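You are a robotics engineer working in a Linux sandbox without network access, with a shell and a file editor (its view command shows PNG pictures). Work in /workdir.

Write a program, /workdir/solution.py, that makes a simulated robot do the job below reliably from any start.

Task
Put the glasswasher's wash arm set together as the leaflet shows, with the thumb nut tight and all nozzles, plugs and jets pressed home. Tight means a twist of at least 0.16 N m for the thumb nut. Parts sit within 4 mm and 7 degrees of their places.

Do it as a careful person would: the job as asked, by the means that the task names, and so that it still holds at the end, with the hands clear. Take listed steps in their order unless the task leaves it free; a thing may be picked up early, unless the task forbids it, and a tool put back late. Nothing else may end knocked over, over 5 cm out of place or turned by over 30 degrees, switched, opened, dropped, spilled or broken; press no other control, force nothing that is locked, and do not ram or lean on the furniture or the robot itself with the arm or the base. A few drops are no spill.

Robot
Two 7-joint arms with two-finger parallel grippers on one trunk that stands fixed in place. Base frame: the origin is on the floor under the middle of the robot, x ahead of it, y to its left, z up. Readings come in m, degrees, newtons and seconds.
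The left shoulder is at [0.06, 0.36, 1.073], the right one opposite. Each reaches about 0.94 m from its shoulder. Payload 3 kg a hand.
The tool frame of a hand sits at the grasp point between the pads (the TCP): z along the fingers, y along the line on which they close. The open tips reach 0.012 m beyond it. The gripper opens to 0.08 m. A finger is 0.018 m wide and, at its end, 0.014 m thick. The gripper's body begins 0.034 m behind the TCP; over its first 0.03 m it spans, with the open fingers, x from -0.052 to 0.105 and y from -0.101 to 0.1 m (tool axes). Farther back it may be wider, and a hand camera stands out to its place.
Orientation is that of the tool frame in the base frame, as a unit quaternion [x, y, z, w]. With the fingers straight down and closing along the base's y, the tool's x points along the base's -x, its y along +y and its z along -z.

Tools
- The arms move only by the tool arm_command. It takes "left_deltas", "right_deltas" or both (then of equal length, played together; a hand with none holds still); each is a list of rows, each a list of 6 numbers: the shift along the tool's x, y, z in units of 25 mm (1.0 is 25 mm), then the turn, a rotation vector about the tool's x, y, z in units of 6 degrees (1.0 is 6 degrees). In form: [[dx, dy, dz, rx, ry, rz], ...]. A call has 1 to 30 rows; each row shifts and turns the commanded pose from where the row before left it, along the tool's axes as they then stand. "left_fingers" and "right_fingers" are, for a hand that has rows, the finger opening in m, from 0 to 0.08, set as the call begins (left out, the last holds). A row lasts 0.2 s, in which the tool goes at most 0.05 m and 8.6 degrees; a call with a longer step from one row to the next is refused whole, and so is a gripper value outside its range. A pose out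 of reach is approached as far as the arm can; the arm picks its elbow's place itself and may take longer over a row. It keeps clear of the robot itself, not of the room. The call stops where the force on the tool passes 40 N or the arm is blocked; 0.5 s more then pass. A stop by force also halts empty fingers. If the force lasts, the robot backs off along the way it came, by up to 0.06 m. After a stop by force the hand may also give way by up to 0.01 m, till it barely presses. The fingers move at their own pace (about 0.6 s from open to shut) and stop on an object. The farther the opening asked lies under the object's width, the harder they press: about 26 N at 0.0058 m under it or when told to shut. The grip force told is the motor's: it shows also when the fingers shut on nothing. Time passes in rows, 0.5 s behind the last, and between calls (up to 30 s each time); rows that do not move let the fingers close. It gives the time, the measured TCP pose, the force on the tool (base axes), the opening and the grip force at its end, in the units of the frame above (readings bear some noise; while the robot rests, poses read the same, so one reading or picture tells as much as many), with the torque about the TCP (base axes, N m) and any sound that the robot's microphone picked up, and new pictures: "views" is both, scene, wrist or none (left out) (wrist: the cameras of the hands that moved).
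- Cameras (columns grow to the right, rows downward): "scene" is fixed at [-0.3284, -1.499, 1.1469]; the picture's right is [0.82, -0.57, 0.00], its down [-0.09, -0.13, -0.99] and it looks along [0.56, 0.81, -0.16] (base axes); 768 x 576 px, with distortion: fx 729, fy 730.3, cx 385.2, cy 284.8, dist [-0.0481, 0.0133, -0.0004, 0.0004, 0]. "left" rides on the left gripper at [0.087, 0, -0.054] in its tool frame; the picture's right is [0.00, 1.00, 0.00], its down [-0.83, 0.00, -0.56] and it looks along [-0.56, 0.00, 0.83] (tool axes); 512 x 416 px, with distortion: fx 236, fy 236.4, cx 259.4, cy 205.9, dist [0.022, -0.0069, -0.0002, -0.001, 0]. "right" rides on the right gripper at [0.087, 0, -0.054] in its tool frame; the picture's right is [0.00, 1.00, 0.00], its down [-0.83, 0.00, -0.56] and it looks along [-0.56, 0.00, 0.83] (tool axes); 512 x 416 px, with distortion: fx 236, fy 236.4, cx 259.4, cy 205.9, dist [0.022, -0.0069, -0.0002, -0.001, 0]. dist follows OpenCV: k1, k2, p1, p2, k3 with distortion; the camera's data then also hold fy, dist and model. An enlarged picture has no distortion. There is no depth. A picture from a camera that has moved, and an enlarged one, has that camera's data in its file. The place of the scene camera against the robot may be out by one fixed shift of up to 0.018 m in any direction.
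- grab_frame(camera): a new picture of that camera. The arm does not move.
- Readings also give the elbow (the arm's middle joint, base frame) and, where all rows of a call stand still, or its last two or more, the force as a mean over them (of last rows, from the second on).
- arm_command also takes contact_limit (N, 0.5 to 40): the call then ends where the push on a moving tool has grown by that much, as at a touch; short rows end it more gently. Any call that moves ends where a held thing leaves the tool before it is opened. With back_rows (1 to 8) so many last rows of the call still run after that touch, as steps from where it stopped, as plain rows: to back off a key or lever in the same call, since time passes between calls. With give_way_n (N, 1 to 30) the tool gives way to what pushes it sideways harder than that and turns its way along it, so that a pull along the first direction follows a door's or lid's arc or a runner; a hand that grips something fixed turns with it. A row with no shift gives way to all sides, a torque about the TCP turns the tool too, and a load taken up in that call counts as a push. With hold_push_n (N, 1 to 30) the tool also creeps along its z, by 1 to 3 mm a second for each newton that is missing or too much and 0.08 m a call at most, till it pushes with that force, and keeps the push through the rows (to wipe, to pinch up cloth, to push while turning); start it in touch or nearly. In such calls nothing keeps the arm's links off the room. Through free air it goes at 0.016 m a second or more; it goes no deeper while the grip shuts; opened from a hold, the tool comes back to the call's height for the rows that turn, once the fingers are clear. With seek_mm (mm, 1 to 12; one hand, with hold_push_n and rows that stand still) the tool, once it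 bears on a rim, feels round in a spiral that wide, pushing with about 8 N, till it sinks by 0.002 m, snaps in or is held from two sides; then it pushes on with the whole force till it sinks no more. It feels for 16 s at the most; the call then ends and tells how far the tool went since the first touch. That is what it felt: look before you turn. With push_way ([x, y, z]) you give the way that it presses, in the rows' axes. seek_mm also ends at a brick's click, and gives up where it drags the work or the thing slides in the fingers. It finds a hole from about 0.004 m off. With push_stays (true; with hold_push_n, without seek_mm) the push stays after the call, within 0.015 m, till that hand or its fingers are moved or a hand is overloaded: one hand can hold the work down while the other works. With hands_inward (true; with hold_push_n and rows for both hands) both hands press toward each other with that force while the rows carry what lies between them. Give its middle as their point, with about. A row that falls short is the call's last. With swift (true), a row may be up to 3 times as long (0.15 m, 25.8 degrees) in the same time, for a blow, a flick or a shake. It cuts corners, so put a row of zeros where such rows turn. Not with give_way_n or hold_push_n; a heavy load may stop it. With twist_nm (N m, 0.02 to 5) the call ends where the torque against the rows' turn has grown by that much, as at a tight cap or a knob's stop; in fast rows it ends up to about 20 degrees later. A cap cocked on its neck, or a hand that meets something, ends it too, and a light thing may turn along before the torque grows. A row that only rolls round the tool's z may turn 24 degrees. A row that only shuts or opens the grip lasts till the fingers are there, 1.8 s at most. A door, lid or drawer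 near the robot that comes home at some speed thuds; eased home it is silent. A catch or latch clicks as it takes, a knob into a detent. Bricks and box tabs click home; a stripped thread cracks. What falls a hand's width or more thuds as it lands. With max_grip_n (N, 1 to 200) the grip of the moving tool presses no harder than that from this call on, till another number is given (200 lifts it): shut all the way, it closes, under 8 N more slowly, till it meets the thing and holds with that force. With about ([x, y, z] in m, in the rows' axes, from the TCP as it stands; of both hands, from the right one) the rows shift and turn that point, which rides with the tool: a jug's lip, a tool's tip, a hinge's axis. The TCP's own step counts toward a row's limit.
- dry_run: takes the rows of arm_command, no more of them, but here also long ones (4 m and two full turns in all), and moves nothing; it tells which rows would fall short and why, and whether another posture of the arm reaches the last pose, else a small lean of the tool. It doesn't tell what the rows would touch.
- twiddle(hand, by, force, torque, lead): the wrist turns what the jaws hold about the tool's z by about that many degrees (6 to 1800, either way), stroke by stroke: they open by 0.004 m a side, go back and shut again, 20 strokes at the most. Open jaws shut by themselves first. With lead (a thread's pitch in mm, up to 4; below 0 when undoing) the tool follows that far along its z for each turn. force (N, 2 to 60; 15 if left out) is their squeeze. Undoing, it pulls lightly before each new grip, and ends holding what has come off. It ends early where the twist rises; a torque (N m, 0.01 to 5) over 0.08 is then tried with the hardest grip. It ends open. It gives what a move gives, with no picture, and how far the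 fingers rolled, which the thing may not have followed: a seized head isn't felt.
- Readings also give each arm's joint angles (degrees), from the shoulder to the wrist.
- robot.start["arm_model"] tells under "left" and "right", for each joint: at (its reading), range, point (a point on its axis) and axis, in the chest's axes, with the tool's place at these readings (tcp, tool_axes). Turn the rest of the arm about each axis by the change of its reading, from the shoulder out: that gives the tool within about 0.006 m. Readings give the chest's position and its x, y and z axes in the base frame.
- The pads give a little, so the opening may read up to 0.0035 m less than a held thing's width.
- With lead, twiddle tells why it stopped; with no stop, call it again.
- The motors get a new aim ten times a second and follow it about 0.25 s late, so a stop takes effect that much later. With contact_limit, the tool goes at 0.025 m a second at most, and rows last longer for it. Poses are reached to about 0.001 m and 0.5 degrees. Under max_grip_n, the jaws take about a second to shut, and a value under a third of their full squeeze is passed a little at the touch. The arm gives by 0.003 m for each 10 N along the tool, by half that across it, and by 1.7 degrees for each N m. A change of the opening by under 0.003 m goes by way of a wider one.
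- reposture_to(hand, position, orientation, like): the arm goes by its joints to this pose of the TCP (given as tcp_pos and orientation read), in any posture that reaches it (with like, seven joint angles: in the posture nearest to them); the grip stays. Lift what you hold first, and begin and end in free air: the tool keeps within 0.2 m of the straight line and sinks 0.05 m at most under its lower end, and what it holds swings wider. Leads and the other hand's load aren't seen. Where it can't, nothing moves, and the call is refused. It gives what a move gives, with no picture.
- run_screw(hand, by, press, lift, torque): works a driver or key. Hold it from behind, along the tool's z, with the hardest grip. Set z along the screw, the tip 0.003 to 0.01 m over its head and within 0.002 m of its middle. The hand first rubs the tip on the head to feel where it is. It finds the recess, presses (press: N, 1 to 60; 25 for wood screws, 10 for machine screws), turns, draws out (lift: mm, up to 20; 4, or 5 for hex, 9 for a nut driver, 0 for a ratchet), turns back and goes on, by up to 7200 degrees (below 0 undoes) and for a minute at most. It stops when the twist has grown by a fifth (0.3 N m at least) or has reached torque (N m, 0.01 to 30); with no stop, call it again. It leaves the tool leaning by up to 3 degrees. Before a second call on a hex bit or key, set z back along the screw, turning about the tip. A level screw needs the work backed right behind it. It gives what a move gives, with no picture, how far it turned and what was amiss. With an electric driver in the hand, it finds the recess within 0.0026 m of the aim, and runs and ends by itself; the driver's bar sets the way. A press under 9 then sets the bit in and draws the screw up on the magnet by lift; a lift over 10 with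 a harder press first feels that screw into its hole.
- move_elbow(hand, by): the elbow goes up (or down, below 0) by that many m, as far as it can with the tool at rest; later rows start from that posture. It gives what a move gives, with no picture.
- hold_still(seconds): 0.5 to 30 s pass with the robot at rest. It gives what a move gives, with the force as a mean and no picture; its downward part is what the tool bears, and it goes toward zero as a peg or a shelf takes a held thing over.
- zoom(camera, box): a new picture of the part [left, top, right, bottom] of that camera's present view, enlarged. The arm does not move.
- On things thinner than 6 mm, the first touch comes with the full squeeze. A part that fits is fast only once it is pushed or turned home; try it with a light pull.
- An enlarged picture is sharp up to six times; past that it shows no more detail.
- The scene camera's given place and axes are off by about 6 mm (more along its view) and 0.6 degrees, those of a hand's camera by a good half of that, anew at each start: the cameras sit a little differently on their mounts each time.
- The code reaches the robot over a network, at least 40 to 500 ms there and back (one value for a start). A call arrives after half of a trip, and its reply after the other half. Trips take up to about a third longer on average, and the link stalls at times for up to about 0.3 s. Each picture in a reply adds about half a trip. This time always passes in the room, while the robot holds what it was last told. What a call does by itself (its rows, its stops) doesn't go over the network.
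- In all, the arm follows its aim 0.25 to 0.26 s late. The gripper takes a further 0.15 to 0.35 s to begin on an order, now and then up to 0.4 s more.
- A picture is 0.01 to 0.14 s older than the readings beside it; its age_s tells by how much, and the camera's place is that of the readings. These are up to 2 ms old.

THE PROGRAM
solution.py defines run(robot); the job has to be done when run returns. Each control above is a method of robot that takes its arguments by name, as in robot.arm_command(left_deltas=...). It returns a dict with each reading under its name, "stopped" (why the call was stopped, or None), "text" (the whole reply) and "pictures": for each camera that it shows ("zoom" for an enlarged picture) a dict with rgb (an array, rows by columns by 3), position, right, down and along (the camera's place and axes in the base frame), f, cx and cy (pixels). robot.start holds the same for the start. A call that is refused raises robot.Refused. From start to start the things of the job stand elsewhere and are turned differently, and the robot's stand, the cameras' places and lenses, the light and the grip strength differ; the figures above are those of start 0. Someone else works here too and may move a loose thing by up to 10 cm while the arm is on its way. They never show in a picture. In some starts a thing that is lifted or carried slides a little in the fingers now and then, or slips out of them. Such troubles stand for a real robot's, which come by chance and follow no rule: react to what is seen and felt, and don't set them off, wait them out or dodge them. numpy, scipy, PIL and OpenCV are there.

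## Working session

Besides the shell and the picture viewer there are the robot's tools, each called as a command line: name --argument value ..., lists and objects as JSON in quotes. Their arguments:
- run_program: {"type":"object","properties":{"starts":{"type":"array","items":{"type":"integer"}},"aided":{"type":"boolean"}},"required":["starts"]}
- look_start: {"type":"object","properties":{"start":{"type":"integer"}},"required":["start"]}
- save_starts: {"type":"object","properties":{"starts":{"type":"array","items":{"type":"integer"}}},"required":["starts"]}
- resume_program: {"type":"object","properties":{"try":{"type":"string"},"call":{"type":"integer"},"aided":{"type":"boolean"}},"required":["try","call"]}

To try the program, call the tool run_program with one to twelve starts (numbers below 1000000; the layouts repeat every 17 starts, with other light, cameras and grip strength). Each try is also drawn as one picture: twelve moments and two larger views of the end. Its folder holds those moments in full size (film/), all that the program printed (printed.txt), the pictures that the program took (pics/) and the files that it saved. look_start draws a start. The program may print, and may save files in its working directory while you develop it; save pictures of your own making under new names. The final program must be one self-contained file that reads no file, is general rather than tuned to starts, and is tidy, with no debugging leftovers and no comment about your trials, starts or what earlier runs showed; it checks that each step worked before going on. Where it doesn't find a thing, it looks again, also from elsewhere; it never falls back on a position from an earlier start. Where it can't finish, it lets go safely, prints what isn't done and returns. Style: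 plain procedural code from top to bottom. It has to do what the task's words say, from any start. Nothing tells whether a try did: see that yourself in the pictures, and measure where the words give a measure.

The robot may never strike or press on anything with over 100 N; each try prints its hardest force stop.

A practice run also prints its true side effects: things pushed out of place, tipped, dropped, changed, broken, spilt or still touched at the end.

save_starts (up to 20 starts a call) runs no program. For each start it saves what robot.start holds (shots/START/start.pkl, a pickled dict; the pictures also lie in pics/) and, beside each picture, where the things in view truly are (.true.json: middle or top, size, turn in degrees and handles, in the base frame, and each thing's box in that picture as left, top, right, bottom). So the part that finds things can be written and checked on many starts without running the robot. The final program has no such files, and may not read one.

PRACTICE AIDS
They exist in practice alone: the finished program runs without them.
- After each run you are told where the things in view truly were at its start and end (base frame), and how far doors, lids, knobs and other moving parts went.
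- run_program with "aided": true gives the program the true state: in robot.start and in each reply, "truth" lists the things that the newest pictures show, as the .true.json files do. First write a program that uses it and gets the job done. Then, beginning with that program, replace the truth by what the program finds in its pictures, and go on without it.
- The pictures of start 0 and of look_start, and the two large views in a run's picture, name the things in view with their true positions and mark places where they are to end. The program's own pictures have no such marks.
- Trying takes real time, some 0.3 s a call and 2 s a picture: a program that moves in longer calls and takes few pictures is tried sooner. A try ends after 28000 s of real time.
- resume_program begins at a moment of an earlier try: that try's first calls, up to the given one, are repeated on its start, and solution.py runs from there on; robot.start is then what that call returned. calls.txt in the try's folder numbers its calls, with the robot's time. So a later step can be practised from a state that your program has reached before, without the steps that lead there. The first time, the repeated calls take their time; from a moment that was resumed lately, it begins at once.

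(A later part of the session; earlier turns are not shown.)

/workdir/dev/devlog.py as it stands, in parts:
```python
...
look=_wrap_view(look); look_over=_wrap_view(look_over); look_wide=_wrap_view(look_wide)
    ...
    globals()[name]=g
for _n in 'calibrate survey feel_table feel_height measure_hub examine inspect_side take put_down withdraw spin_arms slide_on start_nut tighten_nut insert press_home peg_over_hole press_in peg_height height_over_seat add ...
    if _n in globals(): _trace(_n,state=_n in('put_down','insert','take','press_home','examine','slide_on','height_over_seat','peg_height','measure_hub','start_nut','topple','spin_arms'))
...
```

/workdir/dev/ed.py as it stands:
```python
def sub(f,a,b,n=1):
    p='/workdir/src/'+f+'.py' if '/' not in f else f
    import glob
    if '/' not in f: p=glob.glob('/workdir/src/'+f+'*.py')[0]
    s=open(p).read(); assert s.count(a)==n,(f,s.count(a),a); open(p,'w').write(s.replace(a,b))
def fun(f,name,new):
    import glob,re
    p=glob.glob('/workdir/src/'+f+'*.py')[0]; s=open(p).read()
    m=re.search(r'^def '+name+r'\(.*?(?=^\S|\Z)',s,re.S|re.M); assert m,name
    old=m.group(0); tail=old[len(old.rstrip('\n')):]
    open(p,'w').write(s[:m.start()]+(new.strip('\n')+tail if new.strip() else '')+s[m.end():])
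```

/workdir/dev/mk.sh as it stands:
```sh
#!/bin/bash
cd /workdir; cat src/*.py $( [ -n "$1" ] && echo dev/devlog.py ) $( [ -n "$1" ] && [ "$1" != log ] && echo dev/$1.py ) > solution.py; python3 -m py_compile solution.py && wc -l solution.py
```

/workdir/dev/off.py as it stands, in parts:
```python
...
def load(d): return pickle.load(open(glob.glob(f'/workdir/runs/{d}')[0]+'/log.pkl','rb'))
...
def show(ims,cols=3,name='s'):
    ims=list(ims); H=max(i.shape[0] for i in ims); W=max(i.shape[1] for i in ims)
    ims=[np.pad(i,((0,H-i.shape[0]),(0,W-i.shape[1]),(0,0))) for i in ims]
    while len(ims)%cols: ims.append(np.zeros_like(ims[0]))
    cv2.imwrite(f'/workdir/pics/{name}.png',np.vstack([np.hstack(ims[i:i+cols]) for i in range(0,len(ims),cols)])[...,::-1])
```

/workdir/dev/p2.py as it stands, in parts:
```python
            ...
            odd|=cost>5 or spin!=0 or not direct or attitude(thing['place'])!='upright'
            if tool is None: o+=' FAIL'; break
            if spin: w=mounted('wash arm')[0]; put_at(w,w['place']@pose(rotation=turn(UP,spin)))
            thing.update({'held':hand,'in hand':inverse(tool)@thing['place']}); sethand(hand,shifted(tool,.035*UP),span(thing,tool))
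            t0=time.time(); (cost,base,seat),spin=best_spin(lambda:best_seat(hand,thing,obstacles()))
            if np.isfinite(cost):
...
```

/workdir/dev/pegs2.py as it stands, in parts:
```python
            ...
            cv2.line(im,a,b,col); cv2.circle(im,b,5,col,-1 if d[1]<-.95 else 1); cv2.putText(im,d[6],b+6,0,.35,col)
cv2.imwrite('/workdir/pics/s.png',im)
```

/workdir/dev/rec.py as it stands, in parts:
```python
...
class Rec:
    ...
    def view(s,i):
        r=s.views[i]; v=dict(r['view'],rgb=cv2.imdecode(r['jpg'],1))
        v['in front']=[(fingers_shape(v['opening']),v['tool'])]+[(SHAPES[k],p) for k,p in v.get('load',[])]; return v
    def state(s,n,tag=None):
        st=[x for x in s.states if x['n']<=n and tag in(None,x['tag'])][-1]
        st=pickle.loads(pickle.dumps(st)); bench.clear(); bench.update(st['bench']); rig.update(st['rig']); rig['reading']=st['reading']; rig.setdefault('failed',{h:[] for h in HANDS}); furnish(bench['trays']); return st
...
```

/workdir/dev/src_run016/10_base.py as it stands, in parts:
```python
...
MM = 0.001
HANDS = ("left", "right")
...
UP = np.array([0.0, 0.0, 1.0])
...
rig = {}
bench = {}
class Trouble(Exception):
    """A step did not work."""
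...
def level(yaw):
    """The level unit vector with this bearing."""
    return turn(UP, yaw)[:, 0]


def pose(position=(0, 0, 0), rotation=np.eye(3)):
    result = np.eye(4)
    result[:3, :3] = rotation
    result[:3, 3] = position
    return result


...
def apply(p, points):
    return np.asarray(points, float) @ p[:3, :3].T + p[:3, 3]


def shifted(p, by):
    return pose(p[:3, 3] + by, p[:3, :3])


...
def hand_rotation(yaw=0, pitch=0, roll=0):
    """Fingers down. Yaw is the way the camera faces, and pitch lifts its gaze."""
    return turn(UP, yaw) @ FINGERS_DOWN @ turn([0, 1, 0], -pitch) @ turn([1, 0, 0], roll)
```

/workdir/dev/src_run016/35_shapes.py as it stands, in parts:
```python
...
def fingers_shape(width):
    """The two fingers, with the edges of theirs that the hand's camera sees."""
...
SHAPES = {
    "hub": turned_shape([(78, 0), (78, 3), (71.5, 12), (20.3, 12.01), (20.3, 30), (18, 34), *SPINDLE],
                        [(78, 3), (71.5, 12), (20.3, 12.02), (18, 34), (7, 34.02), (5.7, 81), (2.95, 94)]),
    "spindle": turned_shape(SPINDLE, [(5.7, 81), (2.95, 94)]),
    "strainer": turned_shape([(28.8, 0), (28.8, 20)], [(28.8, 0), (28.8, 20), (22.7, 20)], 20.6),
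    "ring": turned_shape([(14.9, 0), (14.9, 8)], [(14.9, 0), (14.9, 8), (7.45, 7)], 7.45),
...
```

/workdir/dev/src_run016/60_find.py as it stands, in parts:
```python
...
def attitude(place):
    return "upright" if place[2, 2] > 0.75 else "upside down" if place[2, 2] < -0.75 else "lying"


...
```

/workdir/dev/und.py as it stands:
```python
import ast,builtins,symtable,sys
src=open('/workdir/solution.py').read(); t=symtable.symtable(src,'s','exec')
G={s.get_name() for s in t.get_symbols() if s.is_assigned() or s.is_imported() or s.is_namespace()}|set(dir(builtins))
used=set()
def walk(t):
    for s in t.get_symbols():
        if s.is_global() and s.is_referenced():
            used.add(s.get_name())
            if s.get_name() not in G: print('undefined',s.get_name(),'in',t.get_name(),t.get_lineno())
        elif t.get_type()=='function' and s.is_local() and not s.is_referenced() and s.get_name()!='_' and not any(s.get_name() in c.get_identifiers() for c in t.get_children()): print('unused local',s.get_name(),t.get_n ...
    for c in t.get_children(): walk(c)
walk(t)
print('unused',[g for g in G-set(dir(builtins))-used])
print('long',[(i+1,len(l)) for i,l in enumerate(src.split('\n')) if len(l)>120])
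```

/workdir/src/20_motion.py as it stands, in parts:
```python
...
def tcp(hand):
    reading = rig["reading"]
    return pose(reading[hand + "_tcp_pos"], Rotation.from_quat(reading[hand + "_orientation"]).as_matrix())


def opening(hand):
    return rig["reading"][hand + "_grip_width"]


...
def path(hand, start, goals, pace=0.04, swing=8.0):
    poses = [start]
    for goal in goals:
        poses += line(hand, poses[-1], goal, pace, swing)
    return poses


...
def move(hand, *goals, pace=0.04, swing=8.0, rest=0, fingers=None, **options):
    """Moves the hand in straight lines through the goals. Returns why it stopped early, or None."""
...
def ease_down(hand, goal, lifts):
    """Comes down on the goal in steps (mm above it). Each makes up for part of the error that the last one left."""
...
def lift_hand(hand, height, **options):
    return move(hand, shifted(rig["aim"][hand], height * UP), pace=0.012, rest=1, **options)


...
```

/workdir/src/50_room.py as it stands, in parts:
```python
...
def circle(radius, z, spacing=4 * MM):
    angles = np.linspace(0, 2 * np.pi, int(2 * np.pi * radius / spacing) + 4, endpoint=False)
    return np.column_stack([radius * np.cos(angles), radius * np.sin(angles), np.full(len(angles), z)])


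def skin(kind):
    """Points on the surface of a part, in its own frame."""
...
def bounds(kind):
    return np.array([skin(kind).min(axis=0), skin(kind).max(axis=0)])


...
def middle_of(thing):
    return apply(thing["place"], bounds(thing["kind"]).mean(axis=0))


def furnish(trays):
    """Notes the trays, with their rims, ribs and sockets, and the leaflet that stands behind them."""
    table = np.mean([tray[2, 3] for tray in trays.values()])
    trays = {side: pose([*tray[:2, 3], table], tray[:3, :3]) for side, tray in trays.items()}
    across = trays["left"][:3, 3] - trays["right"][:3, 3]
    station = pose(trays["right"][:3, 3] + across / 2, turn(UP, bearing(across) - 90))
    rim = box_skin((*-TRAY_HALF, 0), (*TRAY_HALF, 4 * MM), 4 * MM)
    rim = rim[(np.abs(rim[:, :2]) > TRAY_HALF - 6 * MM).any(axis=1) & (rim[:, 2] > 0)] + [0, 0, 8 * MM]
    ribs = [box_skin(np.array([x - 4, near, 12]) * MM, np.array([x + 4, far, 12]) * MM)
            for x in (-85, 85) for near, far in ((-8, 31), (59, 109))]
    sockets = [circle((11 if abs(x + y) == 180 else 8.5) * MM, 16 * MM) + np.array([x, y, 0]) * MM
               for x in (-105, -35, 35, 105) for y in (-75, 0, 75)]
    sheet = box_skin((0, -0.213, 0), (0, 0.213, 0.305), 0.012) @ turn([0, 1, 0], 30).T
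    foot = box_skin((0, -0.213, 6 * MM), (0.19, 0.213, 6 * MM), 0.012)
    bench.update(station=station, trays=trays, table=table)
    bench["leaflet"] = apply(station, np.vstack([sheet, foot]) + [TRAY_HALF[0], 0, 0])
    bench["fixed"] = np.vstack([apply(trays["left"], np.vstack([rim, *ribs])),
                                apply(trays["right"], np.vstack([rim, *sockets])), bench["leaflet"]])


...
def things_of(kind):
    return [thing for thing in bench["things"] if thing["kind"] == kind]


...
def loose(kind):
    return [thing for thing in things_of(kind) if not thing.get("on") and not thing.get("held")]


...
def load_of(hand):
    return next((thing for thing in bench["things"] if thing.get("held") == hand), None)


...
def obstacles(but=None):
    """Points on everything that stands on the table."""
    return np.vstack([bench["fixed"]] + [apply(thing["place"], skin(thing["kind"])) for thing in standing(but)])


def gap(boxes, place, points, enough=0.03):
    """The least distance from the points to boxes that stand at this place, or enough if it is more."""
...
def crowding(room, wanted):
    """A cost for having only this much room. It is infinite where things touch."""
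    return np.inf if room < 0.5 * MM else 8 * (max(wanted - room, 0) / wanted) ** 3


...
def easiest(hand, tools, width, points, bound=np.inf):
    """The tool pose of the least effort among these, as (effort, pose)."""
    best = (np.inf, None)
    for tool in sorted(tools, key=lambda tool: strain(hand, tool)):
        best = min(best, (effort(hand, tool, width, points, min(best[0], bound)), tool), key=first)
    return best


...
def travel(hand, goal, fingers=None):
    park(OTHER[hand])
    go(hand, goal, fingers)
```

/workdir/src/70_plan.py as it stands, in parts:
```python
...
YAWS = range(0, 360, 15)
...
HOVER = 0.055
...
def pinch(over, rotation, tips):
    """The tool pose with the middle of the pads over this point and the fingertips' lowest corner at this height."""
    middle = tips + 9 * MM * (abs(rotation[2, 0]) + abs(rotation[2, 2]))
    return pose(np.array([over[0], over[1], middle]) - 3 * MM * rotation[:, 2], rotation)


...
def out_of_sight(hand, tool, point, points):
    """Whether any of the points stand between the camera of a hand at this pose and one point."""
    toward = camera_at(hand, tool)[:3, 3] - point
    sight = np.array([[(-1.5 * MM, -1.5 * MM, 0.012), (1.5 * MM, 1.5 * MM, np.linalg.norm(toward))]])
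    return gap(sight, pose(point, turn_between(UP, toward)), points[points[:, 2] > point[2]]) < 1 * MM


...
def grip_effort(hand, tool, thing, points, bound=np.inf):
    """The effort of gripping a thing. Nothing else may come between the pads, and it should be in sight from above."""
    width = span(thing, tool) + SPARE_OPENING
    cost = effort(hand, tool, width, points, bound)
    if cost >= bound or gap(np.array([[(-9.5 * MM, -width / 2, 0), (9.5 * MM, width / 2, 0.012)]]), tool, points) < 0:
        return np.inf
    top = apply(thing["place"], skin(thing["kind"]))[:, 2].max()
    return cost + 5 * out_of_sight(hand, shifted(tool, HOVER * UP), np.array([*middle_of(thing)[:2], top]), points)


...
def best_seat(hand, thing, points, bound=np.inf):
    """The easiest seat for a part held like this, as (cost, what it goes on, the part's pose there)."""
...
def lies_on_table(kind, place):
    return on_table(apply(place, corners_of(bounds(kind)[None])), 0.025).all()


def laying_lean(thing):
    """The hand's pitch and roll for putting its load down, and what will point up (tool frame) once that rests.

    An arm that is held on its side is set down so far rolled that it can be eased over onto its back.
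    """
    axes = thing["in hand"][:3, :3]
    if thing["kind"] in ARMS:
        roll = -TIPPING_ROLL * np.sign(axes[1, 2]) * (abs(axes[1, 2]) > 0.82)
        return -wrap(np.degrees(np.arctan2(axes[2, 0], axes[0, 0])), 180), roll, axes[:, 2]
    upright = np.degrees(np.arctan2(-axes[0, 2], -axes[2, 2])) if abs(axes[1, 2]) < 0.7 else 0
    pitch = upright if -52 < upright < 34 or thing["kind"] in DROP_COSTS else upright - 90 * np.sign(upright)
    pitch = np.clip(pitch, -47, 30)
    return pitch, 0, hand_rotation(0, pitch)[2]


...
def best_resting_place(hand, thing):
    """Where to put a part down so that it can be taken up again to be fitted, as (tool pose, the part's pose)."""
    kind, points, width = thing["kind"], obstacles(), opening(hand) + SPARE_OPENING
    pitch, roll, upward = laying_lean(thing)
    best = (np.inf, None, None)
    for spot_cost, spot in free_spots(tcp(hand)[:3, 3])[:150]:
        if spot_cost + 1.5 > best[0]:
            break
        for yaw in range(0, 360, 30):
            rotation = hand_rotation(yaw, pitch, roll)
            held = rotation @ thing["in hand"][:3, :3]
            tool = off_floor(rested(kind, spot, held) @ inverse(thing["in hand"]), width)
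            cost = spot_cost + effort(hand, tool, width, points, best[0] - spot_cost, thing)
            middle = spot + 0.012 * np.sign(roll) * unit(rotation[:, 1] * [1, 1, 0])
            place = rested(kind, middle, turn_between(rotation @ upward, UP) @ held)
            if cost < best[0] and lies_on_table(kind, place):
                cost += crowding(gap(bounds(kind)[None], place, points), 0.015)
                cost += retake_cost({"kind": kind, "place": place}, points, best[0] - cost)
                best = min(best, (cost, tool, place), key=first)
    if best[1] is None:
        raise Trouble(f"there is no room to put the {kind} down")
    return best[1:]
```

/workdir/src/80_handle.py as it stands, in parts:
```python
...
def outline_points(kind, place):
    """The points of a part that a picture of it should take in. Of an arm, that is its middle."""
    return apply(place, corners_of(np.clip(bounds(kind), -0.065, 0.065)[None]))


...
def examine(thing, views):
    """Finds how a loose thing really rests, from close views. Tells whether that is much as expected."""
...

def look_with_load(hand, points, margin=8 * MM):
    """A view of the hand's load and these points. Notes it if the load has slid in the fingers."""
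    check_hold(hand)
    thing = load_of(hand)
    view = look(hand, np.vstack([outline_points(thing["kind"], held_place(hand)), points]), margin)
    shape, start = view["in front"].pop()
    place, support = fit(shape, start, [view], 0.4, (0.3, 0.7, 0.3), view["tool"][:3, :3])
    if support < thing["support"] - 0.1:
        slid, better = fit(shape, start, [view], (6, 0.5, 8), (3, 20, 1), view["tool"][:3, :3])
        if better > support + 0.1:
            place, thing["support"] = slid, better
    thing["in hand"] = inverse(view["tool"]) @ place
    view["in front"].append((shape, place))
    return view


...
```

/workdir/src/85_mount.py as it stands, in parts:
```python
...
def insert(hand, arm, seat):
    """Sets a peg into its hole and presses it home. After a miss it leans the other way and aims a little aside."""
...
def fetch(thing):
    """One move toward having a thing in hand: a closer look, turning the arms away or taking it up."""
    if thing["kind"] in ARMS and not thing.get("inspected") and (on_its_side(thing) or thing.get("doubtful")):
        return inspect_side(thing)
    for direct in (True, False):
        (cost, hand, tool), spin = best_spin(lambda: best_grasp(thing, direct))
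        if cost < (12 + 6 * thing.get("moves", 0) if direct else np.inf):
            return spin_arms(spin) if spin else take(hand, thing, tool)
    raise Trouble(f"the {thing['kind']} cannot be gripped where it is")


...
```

```bash
cd /workdir/dev && (timeout 550 python3 p2.py 3 4 5 1 > /tmp/p2a.txt 2>&1 & timeout 550 python3 p2.py 8 13 7 2 0 > /tmp/p2b.txt 2>&1; wait; cut -c1-330 /tmp/p2a.txt /tmp/p2b.txt)
```

```text
== start 3 [0.594 0.062 0.74 ]
rinse arm | lyi I 2.0 left spin-25 tw61 lean15 2.7s -> down tw-127 lean0 [0.63 0.27 0.74] 1.3s | upr D 0.3 left spin0 tw53 lean0 0.0s -> 0.2 spin0 tw-84 lean0 0.0s route 0.8s yaw-160
jet       | lyi I 4.5 right spin0 tw-34 lean0 1.5s -> down tw-17 lean0 [ 0.84 -0.32  0.75] 0.7s | lyi D 2.7 right spin0 tw8 lean27 0.1s -> 2.1 spin0 tw67 lean63 0.1s route 0.3s
jet       | lyi I inf None spin0  5.2s FAIL
   total 27s
== start 4 [ 0.608 -0.042  0.74 ]
rinse arm | upr I 0.1 left spin0 tw62 lean8 0.2s -> down tw3 lean0 [0.56 0.2  0.74] 0.8s | upr D 0.2 left spin0 tw5 lean0 0.0s -> 0.2 spin0 tw-82 lean0 0.0s route 0.2s yaw-165
nozzle    | upr D 6.5 right spin0 tw43 lean24 2.8s -> 0.6 spin0 tw21 lean24 0.1s route 3.8s
jet       | lyi D 2.6 right spin-50 tw31 lean45 0.7s -> 2.5 spin0 tw-11 lean45 0.1s route 0.4s
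   total 23s
== start 5 [ 0.555 -0.066  0.74 ]
strainer  | upr D 5.5 right spin0 tw37 lean47 0.9s -> 0.0 spin0 tw-1 lean47 0.0s route 0.3s
nozzle    | lyi I 0.9 right spin0 tw23 lean15 0.2s -> down tw-95 lean15 [0.52 0.2  0.75] 0.1s | lyi D 2.4 left spin-80 tw-117 lean27 1.0s -> 1.3 spin0 tw-30 lean63 0.0s route 0.6s
jet       | ups I 0.2 right spin0 tw36 lean45 0.1s -> down tw-69 lean30 [0.45 0.17 0.76] 0.8s | lyi I 0.2 left spin0 tw-80 lean20 0.6s -> down tw-26 lean35 [0.53 0.19 0.75] 0.1s | lyi D 2.7 left spin-80 tw-27 lean27 0.4s -> 2.1 spin0 tw-35 lean63 0.1s route 0.7s
   total 20s
== start 1 [0.571 0.127 0.74 ]
plug      | ups I 0.5 right spin0 tw30 lean28 0.1s -> down tw24 lean47 [ 0.56 -0.16  0.76] 1.6s | lyi I 0.0 right spin0 tw25 lean20 0.1s -> down tw46 lean35 [ 0.81 -0.36  0.75] 0.9s | lyi D 3.8 right spin0 tw47 lean27 0.1s -> 2.9 spin0 tw51 lean63 0.0s route 1.2s
   total 17s
== start 8 [0.643 0.052 0.74 ]
strainer  | upr D 5.8 left spin0 tw134 lean47 1.0s -> 0.0 spin0 tw-32 lean47 0.0s route 6.6s
nozzle    | lyi D 3.5 right spin0 tw60 lean27 0.2s -> 2.8 spin0 tw62 lean63 0.0s route 1.1s
jet       | upr D 8.8 right spin0 tw131 lean47 2.6s -> 0.5 spin0 tw81 lean47 0.1s route 0.5s
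jet       | lyi I 1.1 right spin0 tw54 lean15 0.3s -> down tw-57 lean15 [ 0.65 -0.22  0.75] 2.1s | lyi D 4.1 right spin0 tw-82 lean45 0.1s -> 3.5 spin0 tw28 lean45 0.1s route 0.6s
   total 28s
/workdir/src/70_plan.py:285: RuntimeWarning: invalid value encountered in scalar subtract
  cost += retake_cost({"kind": kind, "place": place}, points, best[0] - cost)
== start 13 [0.607 0.1   0.74 ]
rinse arm | lyi I 1.0 left spin0 tw-31 lean0 0.0s -> down tw-84 lean29 [0.82 0.48 0.74] 3.6s | upr D 0.4 left spin0 tw-82 lean0 0.1s -> 0.1 spin0 tw-62 lean0 0.0s route 0.6s yaw45
nozzle    | lyi D 7.3 right spin0 tw-31 lean27 0.2s -> 1.7 spin0 tw41 lean63 0.0s route 1.1s
   total 16s
== start 7 [0.459 0.098 0.74 ]
strainer  | upr D 5.0 left spin0 tw103 lean47 0.5s -> 0.0 spin0 tw3 lean47 0.0s route 0.6s
nozzle    | ups I 0.2 right spin0 tw38 lean45 0.1s -> down tw30 lean30 [ 0.46 -0.26  0.76] 3.6s | lyi I 0.0 right spin0 tw29 lean20 0.6s -> down tw-114 lean5 [ 0.7  -0.24  0.75] 0.1s | lyi D 3.0 right spin0 tw-114 lean45 0.1s -> 2.5 spin0 tw36 lean45 0.1s route 1.1s
   total 21s
== start 2 [0.549 0.037 0.74 ]
   total 13s
== start 0 [ 0.662 -0.055  0.74 ]
strainer  | upr D 5.8 left spin0 tw-127 lean47 0.5s -> 0.1 spin0 tw-55 lean47 0.0s route 0.6s
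   total 13s
```

```bash
cd /workdir/dev && cat > a.py <<'E'
from off import *
import matplotlib; matplotlib.use('Agg'); import matplotlib.pyplot as plt
b,r=pickle.load(open('/workdir/dev/bench3.pkl','rb')); bench.update(b); rig.update(r)
J=[t for t in things_of('jet') if attitude(t['place'])=='lying']
fig,ax=plt.subplots(1,2,figsize=(12,6))
for a,t in zip(ax,J):
    P=obstacles(but=t); m=middle_of(t); s=apply(t['place'],skin('jet')); print(m,t['place'][:3,2])
    a.scatter(P[:,0],P[:,1],c=P[:,2],s=6,vmin=.745,vmax=.77); a.scatter(s[:,0],s[:,1],c='r',s=4); a.set_xlim(m[0]-.07,m[0]+.07); a.set_ylim(m[1]-.07,m[1]+.07)
plt.savefig('/workdir/pics/s.png',dpi=70)
E
python3 a.py
```

```text
Traceback (most recent call last):
  File "/workdir/dev/a.py", line 2, in <module>
    import matplotlib; matplotlib.use('Agg'); import matplotlib.pyplot as plt
    ^^^^^^^^^^^^^^^^^
ModuleNotFoundError: No module named 'matplotlib'
```

```bash
cd /workdir/dev && cat > mapv.py <<'E'
from off import *
def plan_pic(t,half=.07,extra=()):
    P=obstacles(but=t); m=middle_of(t); s=apply(t['place'],skin(t['kind'])); im=np.full((480,480,3),255,'u1')
    px=lambda p:(int(240+(p[0]-m[0])/half*240),int(240-(p[1]-m[1])/half*240))
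    for p in P[np.argsort(P[:,2])]:
        h=int(np.clip((p[2]-.748)/.025,0,1)*255); cv2.circle(im,px(p),3,(0,200-h*200//255,h),-1)
    for p in s: cv2.circle(im,px(p),2,(255,0,0),-1)
    for e in extra:
        for p in e: cv2.circle(im,px(p),1,(0,0,0),-1)
    return im
E
cat > a.py <<'E'
from mapv import *
b,r=pickle.load(open('/workdir/dev/bench3.pkl','rb')); bench.update(b); rig.update(r)
J=[t for t in things_of('jet') if attitude(t['place'])=='lying']
for t in J: print(middle_of(t),t['place'][:3,2])
show([plan_pic(t) for t in J],2)
E
python3 a.py
```

```text
[ 0.749 -0.369  0.75 ] [-0.105  0.995  0.   ]
[ 0.708 -0.065  0.746] [-0.5   -0.866  0.   ]
```

View /workdir/pics/s.png

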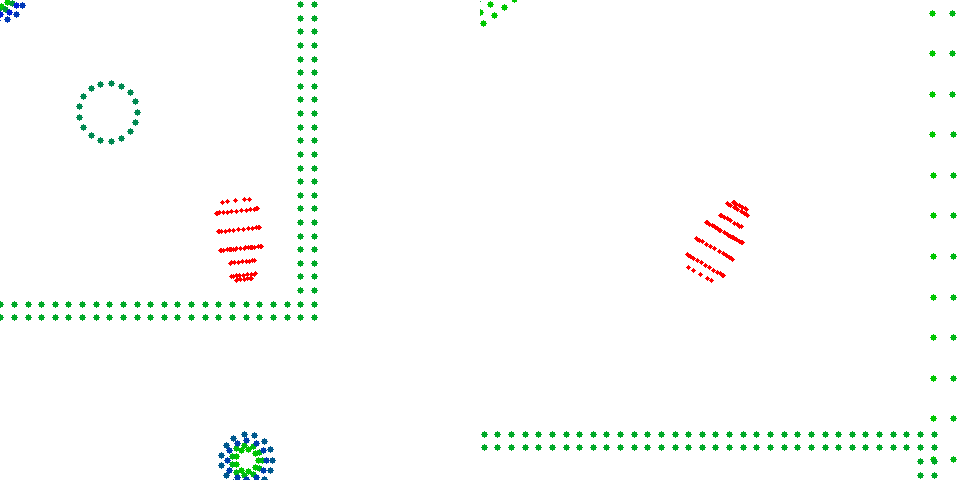

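```bash
cd /workdir && cat > dev/a.py <<'E'
import sys; sys.path.insert(0,'/workdir/dev')
from ed import *
sub('70','''    return pitch, 0, hand_rotation(0, pitch)[2]''','''    upward = hand_rotation(0, pitch)[2]
    along = upward @ axes[:, 2]
    return pitch, 0, np.sign(along) * axes[:, 2] if abs(along) > 0.7 else upward - along * axes[:, 2]''')
sub('70','''            if cost < best[0] and lies_on_table(kind, place):
                cost += crowding(gap(bounds(kind)[None], place, points), 0.015)
''','''            cost += crowding(gap(bounds(kind)[None], place, points), 0.015)
            if cost < best[0] and lies_on_table(kind, place):
''')
sub('70','''def middle_of_unused''','''''',0)
sub('50','''def furnish(trays):''','''def top_of(thing):
    """The point over a thing's middle that is as high as the thing."""
    return np.array([*middle_of(thing)[:2], apply(thing["place"], skin(thing["kind"]))[:, 2].max()])


def furnish(trays):''')
sub('70','''    top = apply(thing["place"], skin(thing["kind"]))[:, 2].max()
    return cost + 5 * out_of_sight(hand, shifted(tool, HOVER * UP), np.array([*middle_of(thing)[:2], top]), points)''','''    return cost + 5 * out_of_sight(hand, shifted(tool, HOVER * UP), top_of(thing), points)''')
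sub('80','''def look_with_load(''','''def drag(thing):
    """Draws a part out of a spot that is too tight for a grip, with the shut fingertips resting on it."""
    kind, points, top = thing["kind"], obstacles(but=thing), top_of(thing)
    ways = [0.025 * level(yaw) for yaw in YAWS]
    way = max(ways, key=lambda way: sum(gap(bounds(kind)[None], shifted(thing["place"], share * way), points)
                                        for share in (0.25, 0.5, 1)))
    tools = [pinch(top - 0.2 * way, hand_rotation(yaw), top[2]) for yaw in YAWS]
    cost, tool, hand = min(((*easiest(hand, tools, 0.0, points), hand) for hand in HANDS), key=first)
    if not np.isfinite(cost):
        raise Trouble(f"the {kind} cannot be gripped where it is")
    travel(hand, shifted(tool, HOVER * UP), 0.0)
    if examine(thing, [look(hand, outline_points(kind, thing["place"]), 0.018)]):
        tool = shifted(tool, top_of(thing) - top)
        ease_down(hand, tool, (14, 6))
        move(hand, shifted(tool, -3 * MM * UP), pace=1 * MM, contact_limit=2.5)
        pressed = shifted(rig["aim"][hand], -0.8 * MM * UP)
        move(hand, pressed, shifted(pressed, way), pace=2.5 * MM, rest=1)
        lift_hand(hand, HOVER)
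        thing["place"] = shifted(thing["place"], 0.7 * way)


def look_with_load(''')
sub('85','''    raise Trouble(f"the {thing['kind']} cannot be gripped where it is")''','''    drag(thing)''')
sub('85','''"""One move toward having a thing in hand: a closer look, turning the arms away or taking it up."""''','''"""One move toward having a thing in hand: a closer look, turning the arms away, taking it up or drawing it out."""''')
sub('/workdir/dev/devlog.py',"ease_over work_past unwind'","ease_over work_past unwind drag dip_in went_in'")
sub('/workdir/dev/p2.py',"            if tool is None: o+=' FAIL'; break\n","""            if tool is None:
                pts=obstacles(but=thing); way=max([0.025*level(y) for y in YAWS],key=lambda way: sum(gap(bounds(kind)[None], shifted(thing["place"], sh * way), pts) for sh in (0.25, 0.5, 1)))
                thing['place']=shifted(thing['place'],0.6*way); o+=f' DRAG {way.round(3)}'; continue
""")
E
python3 dev/a.py; cd dev;  (timeout 550 python3 p2.py 3 5 > /tmp/p2a.txt 2>&1 & timeout 550 python3 p2.py 1 7 13 > /tmp/p2b.txt 2>&1; wait; cut -c1-330 /tmp/p2a.txt /tmp/p2b.txt)
```

```text
== start 3 [0.594 0.062 0.74 ]
rinse arm | lyi I 2.0 left spin-25 tw61 lean15 3.8s -> down tw-127 lean0 [0.63 0.27 0.74] 1.5s | upr D 0.3 left spin0 tw53 lean0 0.0s -> 0.2 spin0 tw-84 lean0 0.0s route 1.0s yaw-160
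jet       | lyi I 4.5 right spin0 tw-34 lean0 1.8s -> down tw-17 lean0 [ 0.84 -0.32  0.75] 1.0s | lyi D 2.7 right spin0 tw8 lean27 0.2s -> 2.1 spin0 tw67 lean63 0.2s route 0.6s
jet       | lyi I inf None spin0  6.2s DRAG [-0.006  0.024  0.   ] | lyi I 1.9 right spin0 tw-40 lean15 0.5s -> down tw50 lean0 [ 0.84 -0.43  0.75] 0.5s | lyi D 4.9 right spin0 tw140 lean45 0.1s -> 2.4 spin0 tw30 lean45 0.1s route 0.5s
   total 36s
== start 5 [ 0.555 -0.066  0.74 ]
strainer  | upr D 5.5 right spin0 tw37 lean47 0.9s -> 0.0 spin0 tw-1 lean47 0.0s route 0.3s
nozzle    | lyi I 0.9 right spin0 tw23 lean15 0.3s -> down tw-95 lean15 [0.52 0.2  0.75] 0.2s | lyi D 2.4 left spin-80 tw-117 lean27 1.4s -> 1.3 spin0 tw-30 lean63 0.1s route 1.1s
jet       | ups I 0.2 right spin0 tw36 lean45 0.2s -> down tw-69 lean30 [0.45 0.17 0.75] 1.4s | lyi D 5.6 right spin0 tw112 lean27 0.7s -> 3.4 spin0 tw-146 lean63 0.1s route 1.3s
   total 24s
== start 1 [0.571 0.127 0.74 ]
plug      | ups I 0.5 right spin0 tw30 lean28 0.1s -> down tw24 lean47 [ 0.56 -0.16  0.75] 2.6s | lyi D 3.6 right spin0 tw26 lean27 0.0s -> 2.9 spin0 tw51 lean63 0.0s route 0.7s
   total 19s
== start 7 [0.459 0.098 0.74 ]
strainer  | upr D 5.0 left spin0 tw103 lean47 0.8s -> 0.0 spin0 tw3 lean47 0.0s route 1.0s
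nozzle    | ups I 0.2 right spin0 tw38 lean45 0.2s -> down tw30 lean30 [ 0.46 -0.26  0.75] 4.1s | lyi D 2.6 right spin0 tw28 lean45 0.1s -> 2.5 spin0 tw36 lean45 0.1s route 0.2s
   total 25s
== start 13 [0.607 0.1   0.74 ]
rinse arm | lyi I 1.0 left spin0 tw-31 lean0 0.0s -> down tw-84 lean29 [0.82 0.48 0.74] 4.3s | upr D 0.4 left spin0 tw-82 lean0 0.1s -> 0.1 spin0 tw-62 lean0 0.0s route 1.2s yaw45
nozzle    | lyi D 7.3 right spin0 tw-31 lean27 0.4s -> 1.7 spin0 tw41 lean63 0.1s route 2.0s
   total 26s
```

```bash
cd /workdir && dev/mk.sh log && python3 dev/und.py | grep -v "unused local" | cut -c1-200; tail -qn1 runs/016_start*/log.txt | cut -c1-110
```

```text
2407 solution.py
unused []
long [(376, 124), (387, 123), (390, 132), (570, 125), (996, 126), (1240, 124), (1282, 122), (1475, 122), (1888, 124), (2322, 152), (2341, 130), (2343, 152), (2346, 225), (2353, 133), (2354, 193), (236
calls 821 views 209 cpu 182.786 wall 3995.1597 rss 299 {'hold_still': [1.0, 1.0], 'arm_command': [571.0, 3076.
calls 821 views 194 cpu 270.3626 wall 2668.3039 rss 301 {'hold_still': [1.0, 1.0], 'arm_command': [434.0, 1596
calls 679 views 158 cpu 231.5079 wall 2233.1426 rss 305 {'hold_still': [1.0, 1.0], 'arm_command': [358.0, 1265
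calls 821 views 219 cpu 174.1692 wall 3559.9414 rss 302 {'hold_still': [1.0, 1.0], 'arm_command': [559.0, 2636
calls 55 views 14 cpu 51.9581 wall 278.4418 rss 299 {'hold_still': [1.0, 1.0], 'arm_command': [26.0, 116.0], '
calls 587 views 149 cpu 143.3148 wall 2354.0538 rss 299 {'hold_still': [1.0, 1.0], 'arm_command': [382.0, 1564
calls 821 views 217 cpu 277.7056 wall 3236.5302 rss 299 {'hold_still': [1.0, 1.0], 'arm_command': [526.0, 2245
calls 549 views 140 cpu 175.3457 wall 2202.5 rss 299 {'hold_still': [1.0, 1.0], 'arm_command': [343.0, 1418.0]
calls 821 views 216 cpu 193.3483 wall 3057.1814 rss 299 {'hold_still': [1.0, 1.0], 'arm_command': [538.0, 2178
```

```bash
cd /workdir/dev && cat > mock.py <<'E'
from rec import *
import rec,off
G=off.__dict__
def install(R,vid):
    class Rb:
        Refused=RuntimeError
    rig['robot']=Rb
    def call(control,**a):
        r=rig['reading']
        for h in HANDS:
            if h+'_deltas' in a:
                p=rig['aim'][h] if 0 else tcp(h)
                for row in a[h+'_deltas']:
                    assert np.linalg.norm(row[:3])<=2.001 and np.linalg.norm(row[3:])*6<=8.6 or not any(row[:5]),row
                    p=p@pose(np.array(row[:3])*.025,Rotation.from_rotvec(np.array(row[3:])*6,degrees=True).as_matrix())
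                r[h+'_tcp_pos']=p[:3,3]; r[h+'_orientation']=Rotation.from_matrix(p[:3,:3]).as_quat()
                if h+'_fingers' in a: r[h+'_grip_width']=a[h+'_fingers']
                print('  call',h,len(a[h+'_deltas']),(p[:3,3]*1000).round(1),p[:3,2].round(3),{k:v for k,v in a.items() if 'deltas' not in k and k!='push_way'})
        return dict(r,stopped=None,text='')
    def look(hand,points,margin=0.01):
        v=R.view(vid); ld=load_of(hand)
        v['in front']=[(fingers_shape(opening(hand)),tcp(hand))]+([(SHAPES[ld['kind']],tcp(hand)@ld['in hand'])] if ld else [])
        v['tool']=tcp(hand); print('  look'); return v
    G['call']=call; G['look']=look
E
cat > a.py <<'E'
from mock import *
R=Rec('016',18); st=[s for s in R.states if s['tag']=='insert'][0]; R.state(st['n'],'insert')
vid=min(i for i,v in R.views.items() if v['n']>st['n']); install(R,vid)
hand=[h for h in HANDS if load_of(h)][0]; cost,base,seat=best_seat(hand,load_of(hand),obstacles()); print(seat[:3,3])
G['follow_arm']=lambda arm,view,spin=12: arm['place']
G['look_with_load']=lambda hand,p,m=0: G['look'](hand,p)
try: insert(hand,base,seat)
except Trouble as e: print(e)
G['examine']=lambda *a:True
drag(loose('jet')[0])
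E
python3 a.py | awk 'NR<24 || NR>95'
```

```text
[0.48  0.217 0.788]
  call right 23 [475.9 218.9 855.1] [ 0.761 -0.441 -0.475] {}
  look
  call right 2 [475.9 218.9 836.2] [ 0.761 -0.441 -0.475] {}
  call right 2 [475.9 218.9 828.6] [ 0.761 -0.441 -0.475] {}
  call right 2 [475.9 218.8 824.7] [ 0.761 -0.441 -0.475] {}
  look
  call right 5 [473.5 221.6 821.2] [ 0.806 -0.487 -0.336] {}
  call right 21 [473.7 221.5 813. ] [ 0.772 -0.453 -0.445] {'contact_limit': 3}
  call right 9 [473.3 221.9 800.9] [ 0.778 -0.459 -0.43 ] {'contact_limit': 3}
  call right 9 [473.3 221.9 800.9] [ 0.778 -0.459 -0.43 ] {'hold_push_n': 4}
  look
  call right 3 [473.3 221.9 812.9] [ 0.778 -0.459 -0.43 ] {'contact_limit': 8}
  call right 7 [474.6 220.6 839.4] [ 0.761 -0.442 -0.475] {}
  look
  call right 2 [476.2 219.2 837. ] [ 0.76  -0.443 -0.475] {}
  call right 2 [476.2 219.1 829. ] [ 0.76  -0.443 -0.475] {}
  call right 2 [476.2 219.1 825. ] [ 0.76  -0.443 -0.475] {}
  look
  call right 5 [475.7 219.5 822.7] [ 0.701 -0.382 -0.602] {}
  call right 25 [473.8 221.5 813.2] [ 0.772 -0.453 -0.445] {'contact_limit': 3}
  call right 9 [473.4 221.9 801.1] [ 0.778 -0.459 -0.43 ] {'contact_limit': 3}
  call right 9 [473.4 221.9 801.1] [ 0.778 -0.459 -0.43 ] {'hold_push_n': 4}Traceback (most recent call last):
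  File "/workdir/dev/a.py", line 10, in <module>
    drag(loose('jet')[0])
    ~~~~^^^^^^^^^^^^^^^^^
  File "/workdir/src/80_handle.py", line 159, in drag
    travel(hand, shifted(tool, HOVER * UP), 0.0)
    ~~~~~~^^^^^^^^^^^^^^^^^^^^^^^^^^^^^^^^^^^^^^
  File "/workdir/src/50_room.py", line 307, in travel
    go(hand, goal, fingers)
    ~~^^^^^^^^^^^^^^^^^^^^^
  File "/workdir/src/50_room.py", line 293, in go
    check_hold(hand)
    ~~~~~~~~~~^^^^^^
  File "/workdir/src/50_room.py", line 138, in check_hold
    raise Trouble(f"the {thing['kind']} has slipped out of the fingers")
off.Trouble: the plug has slipped out of the fingers
```

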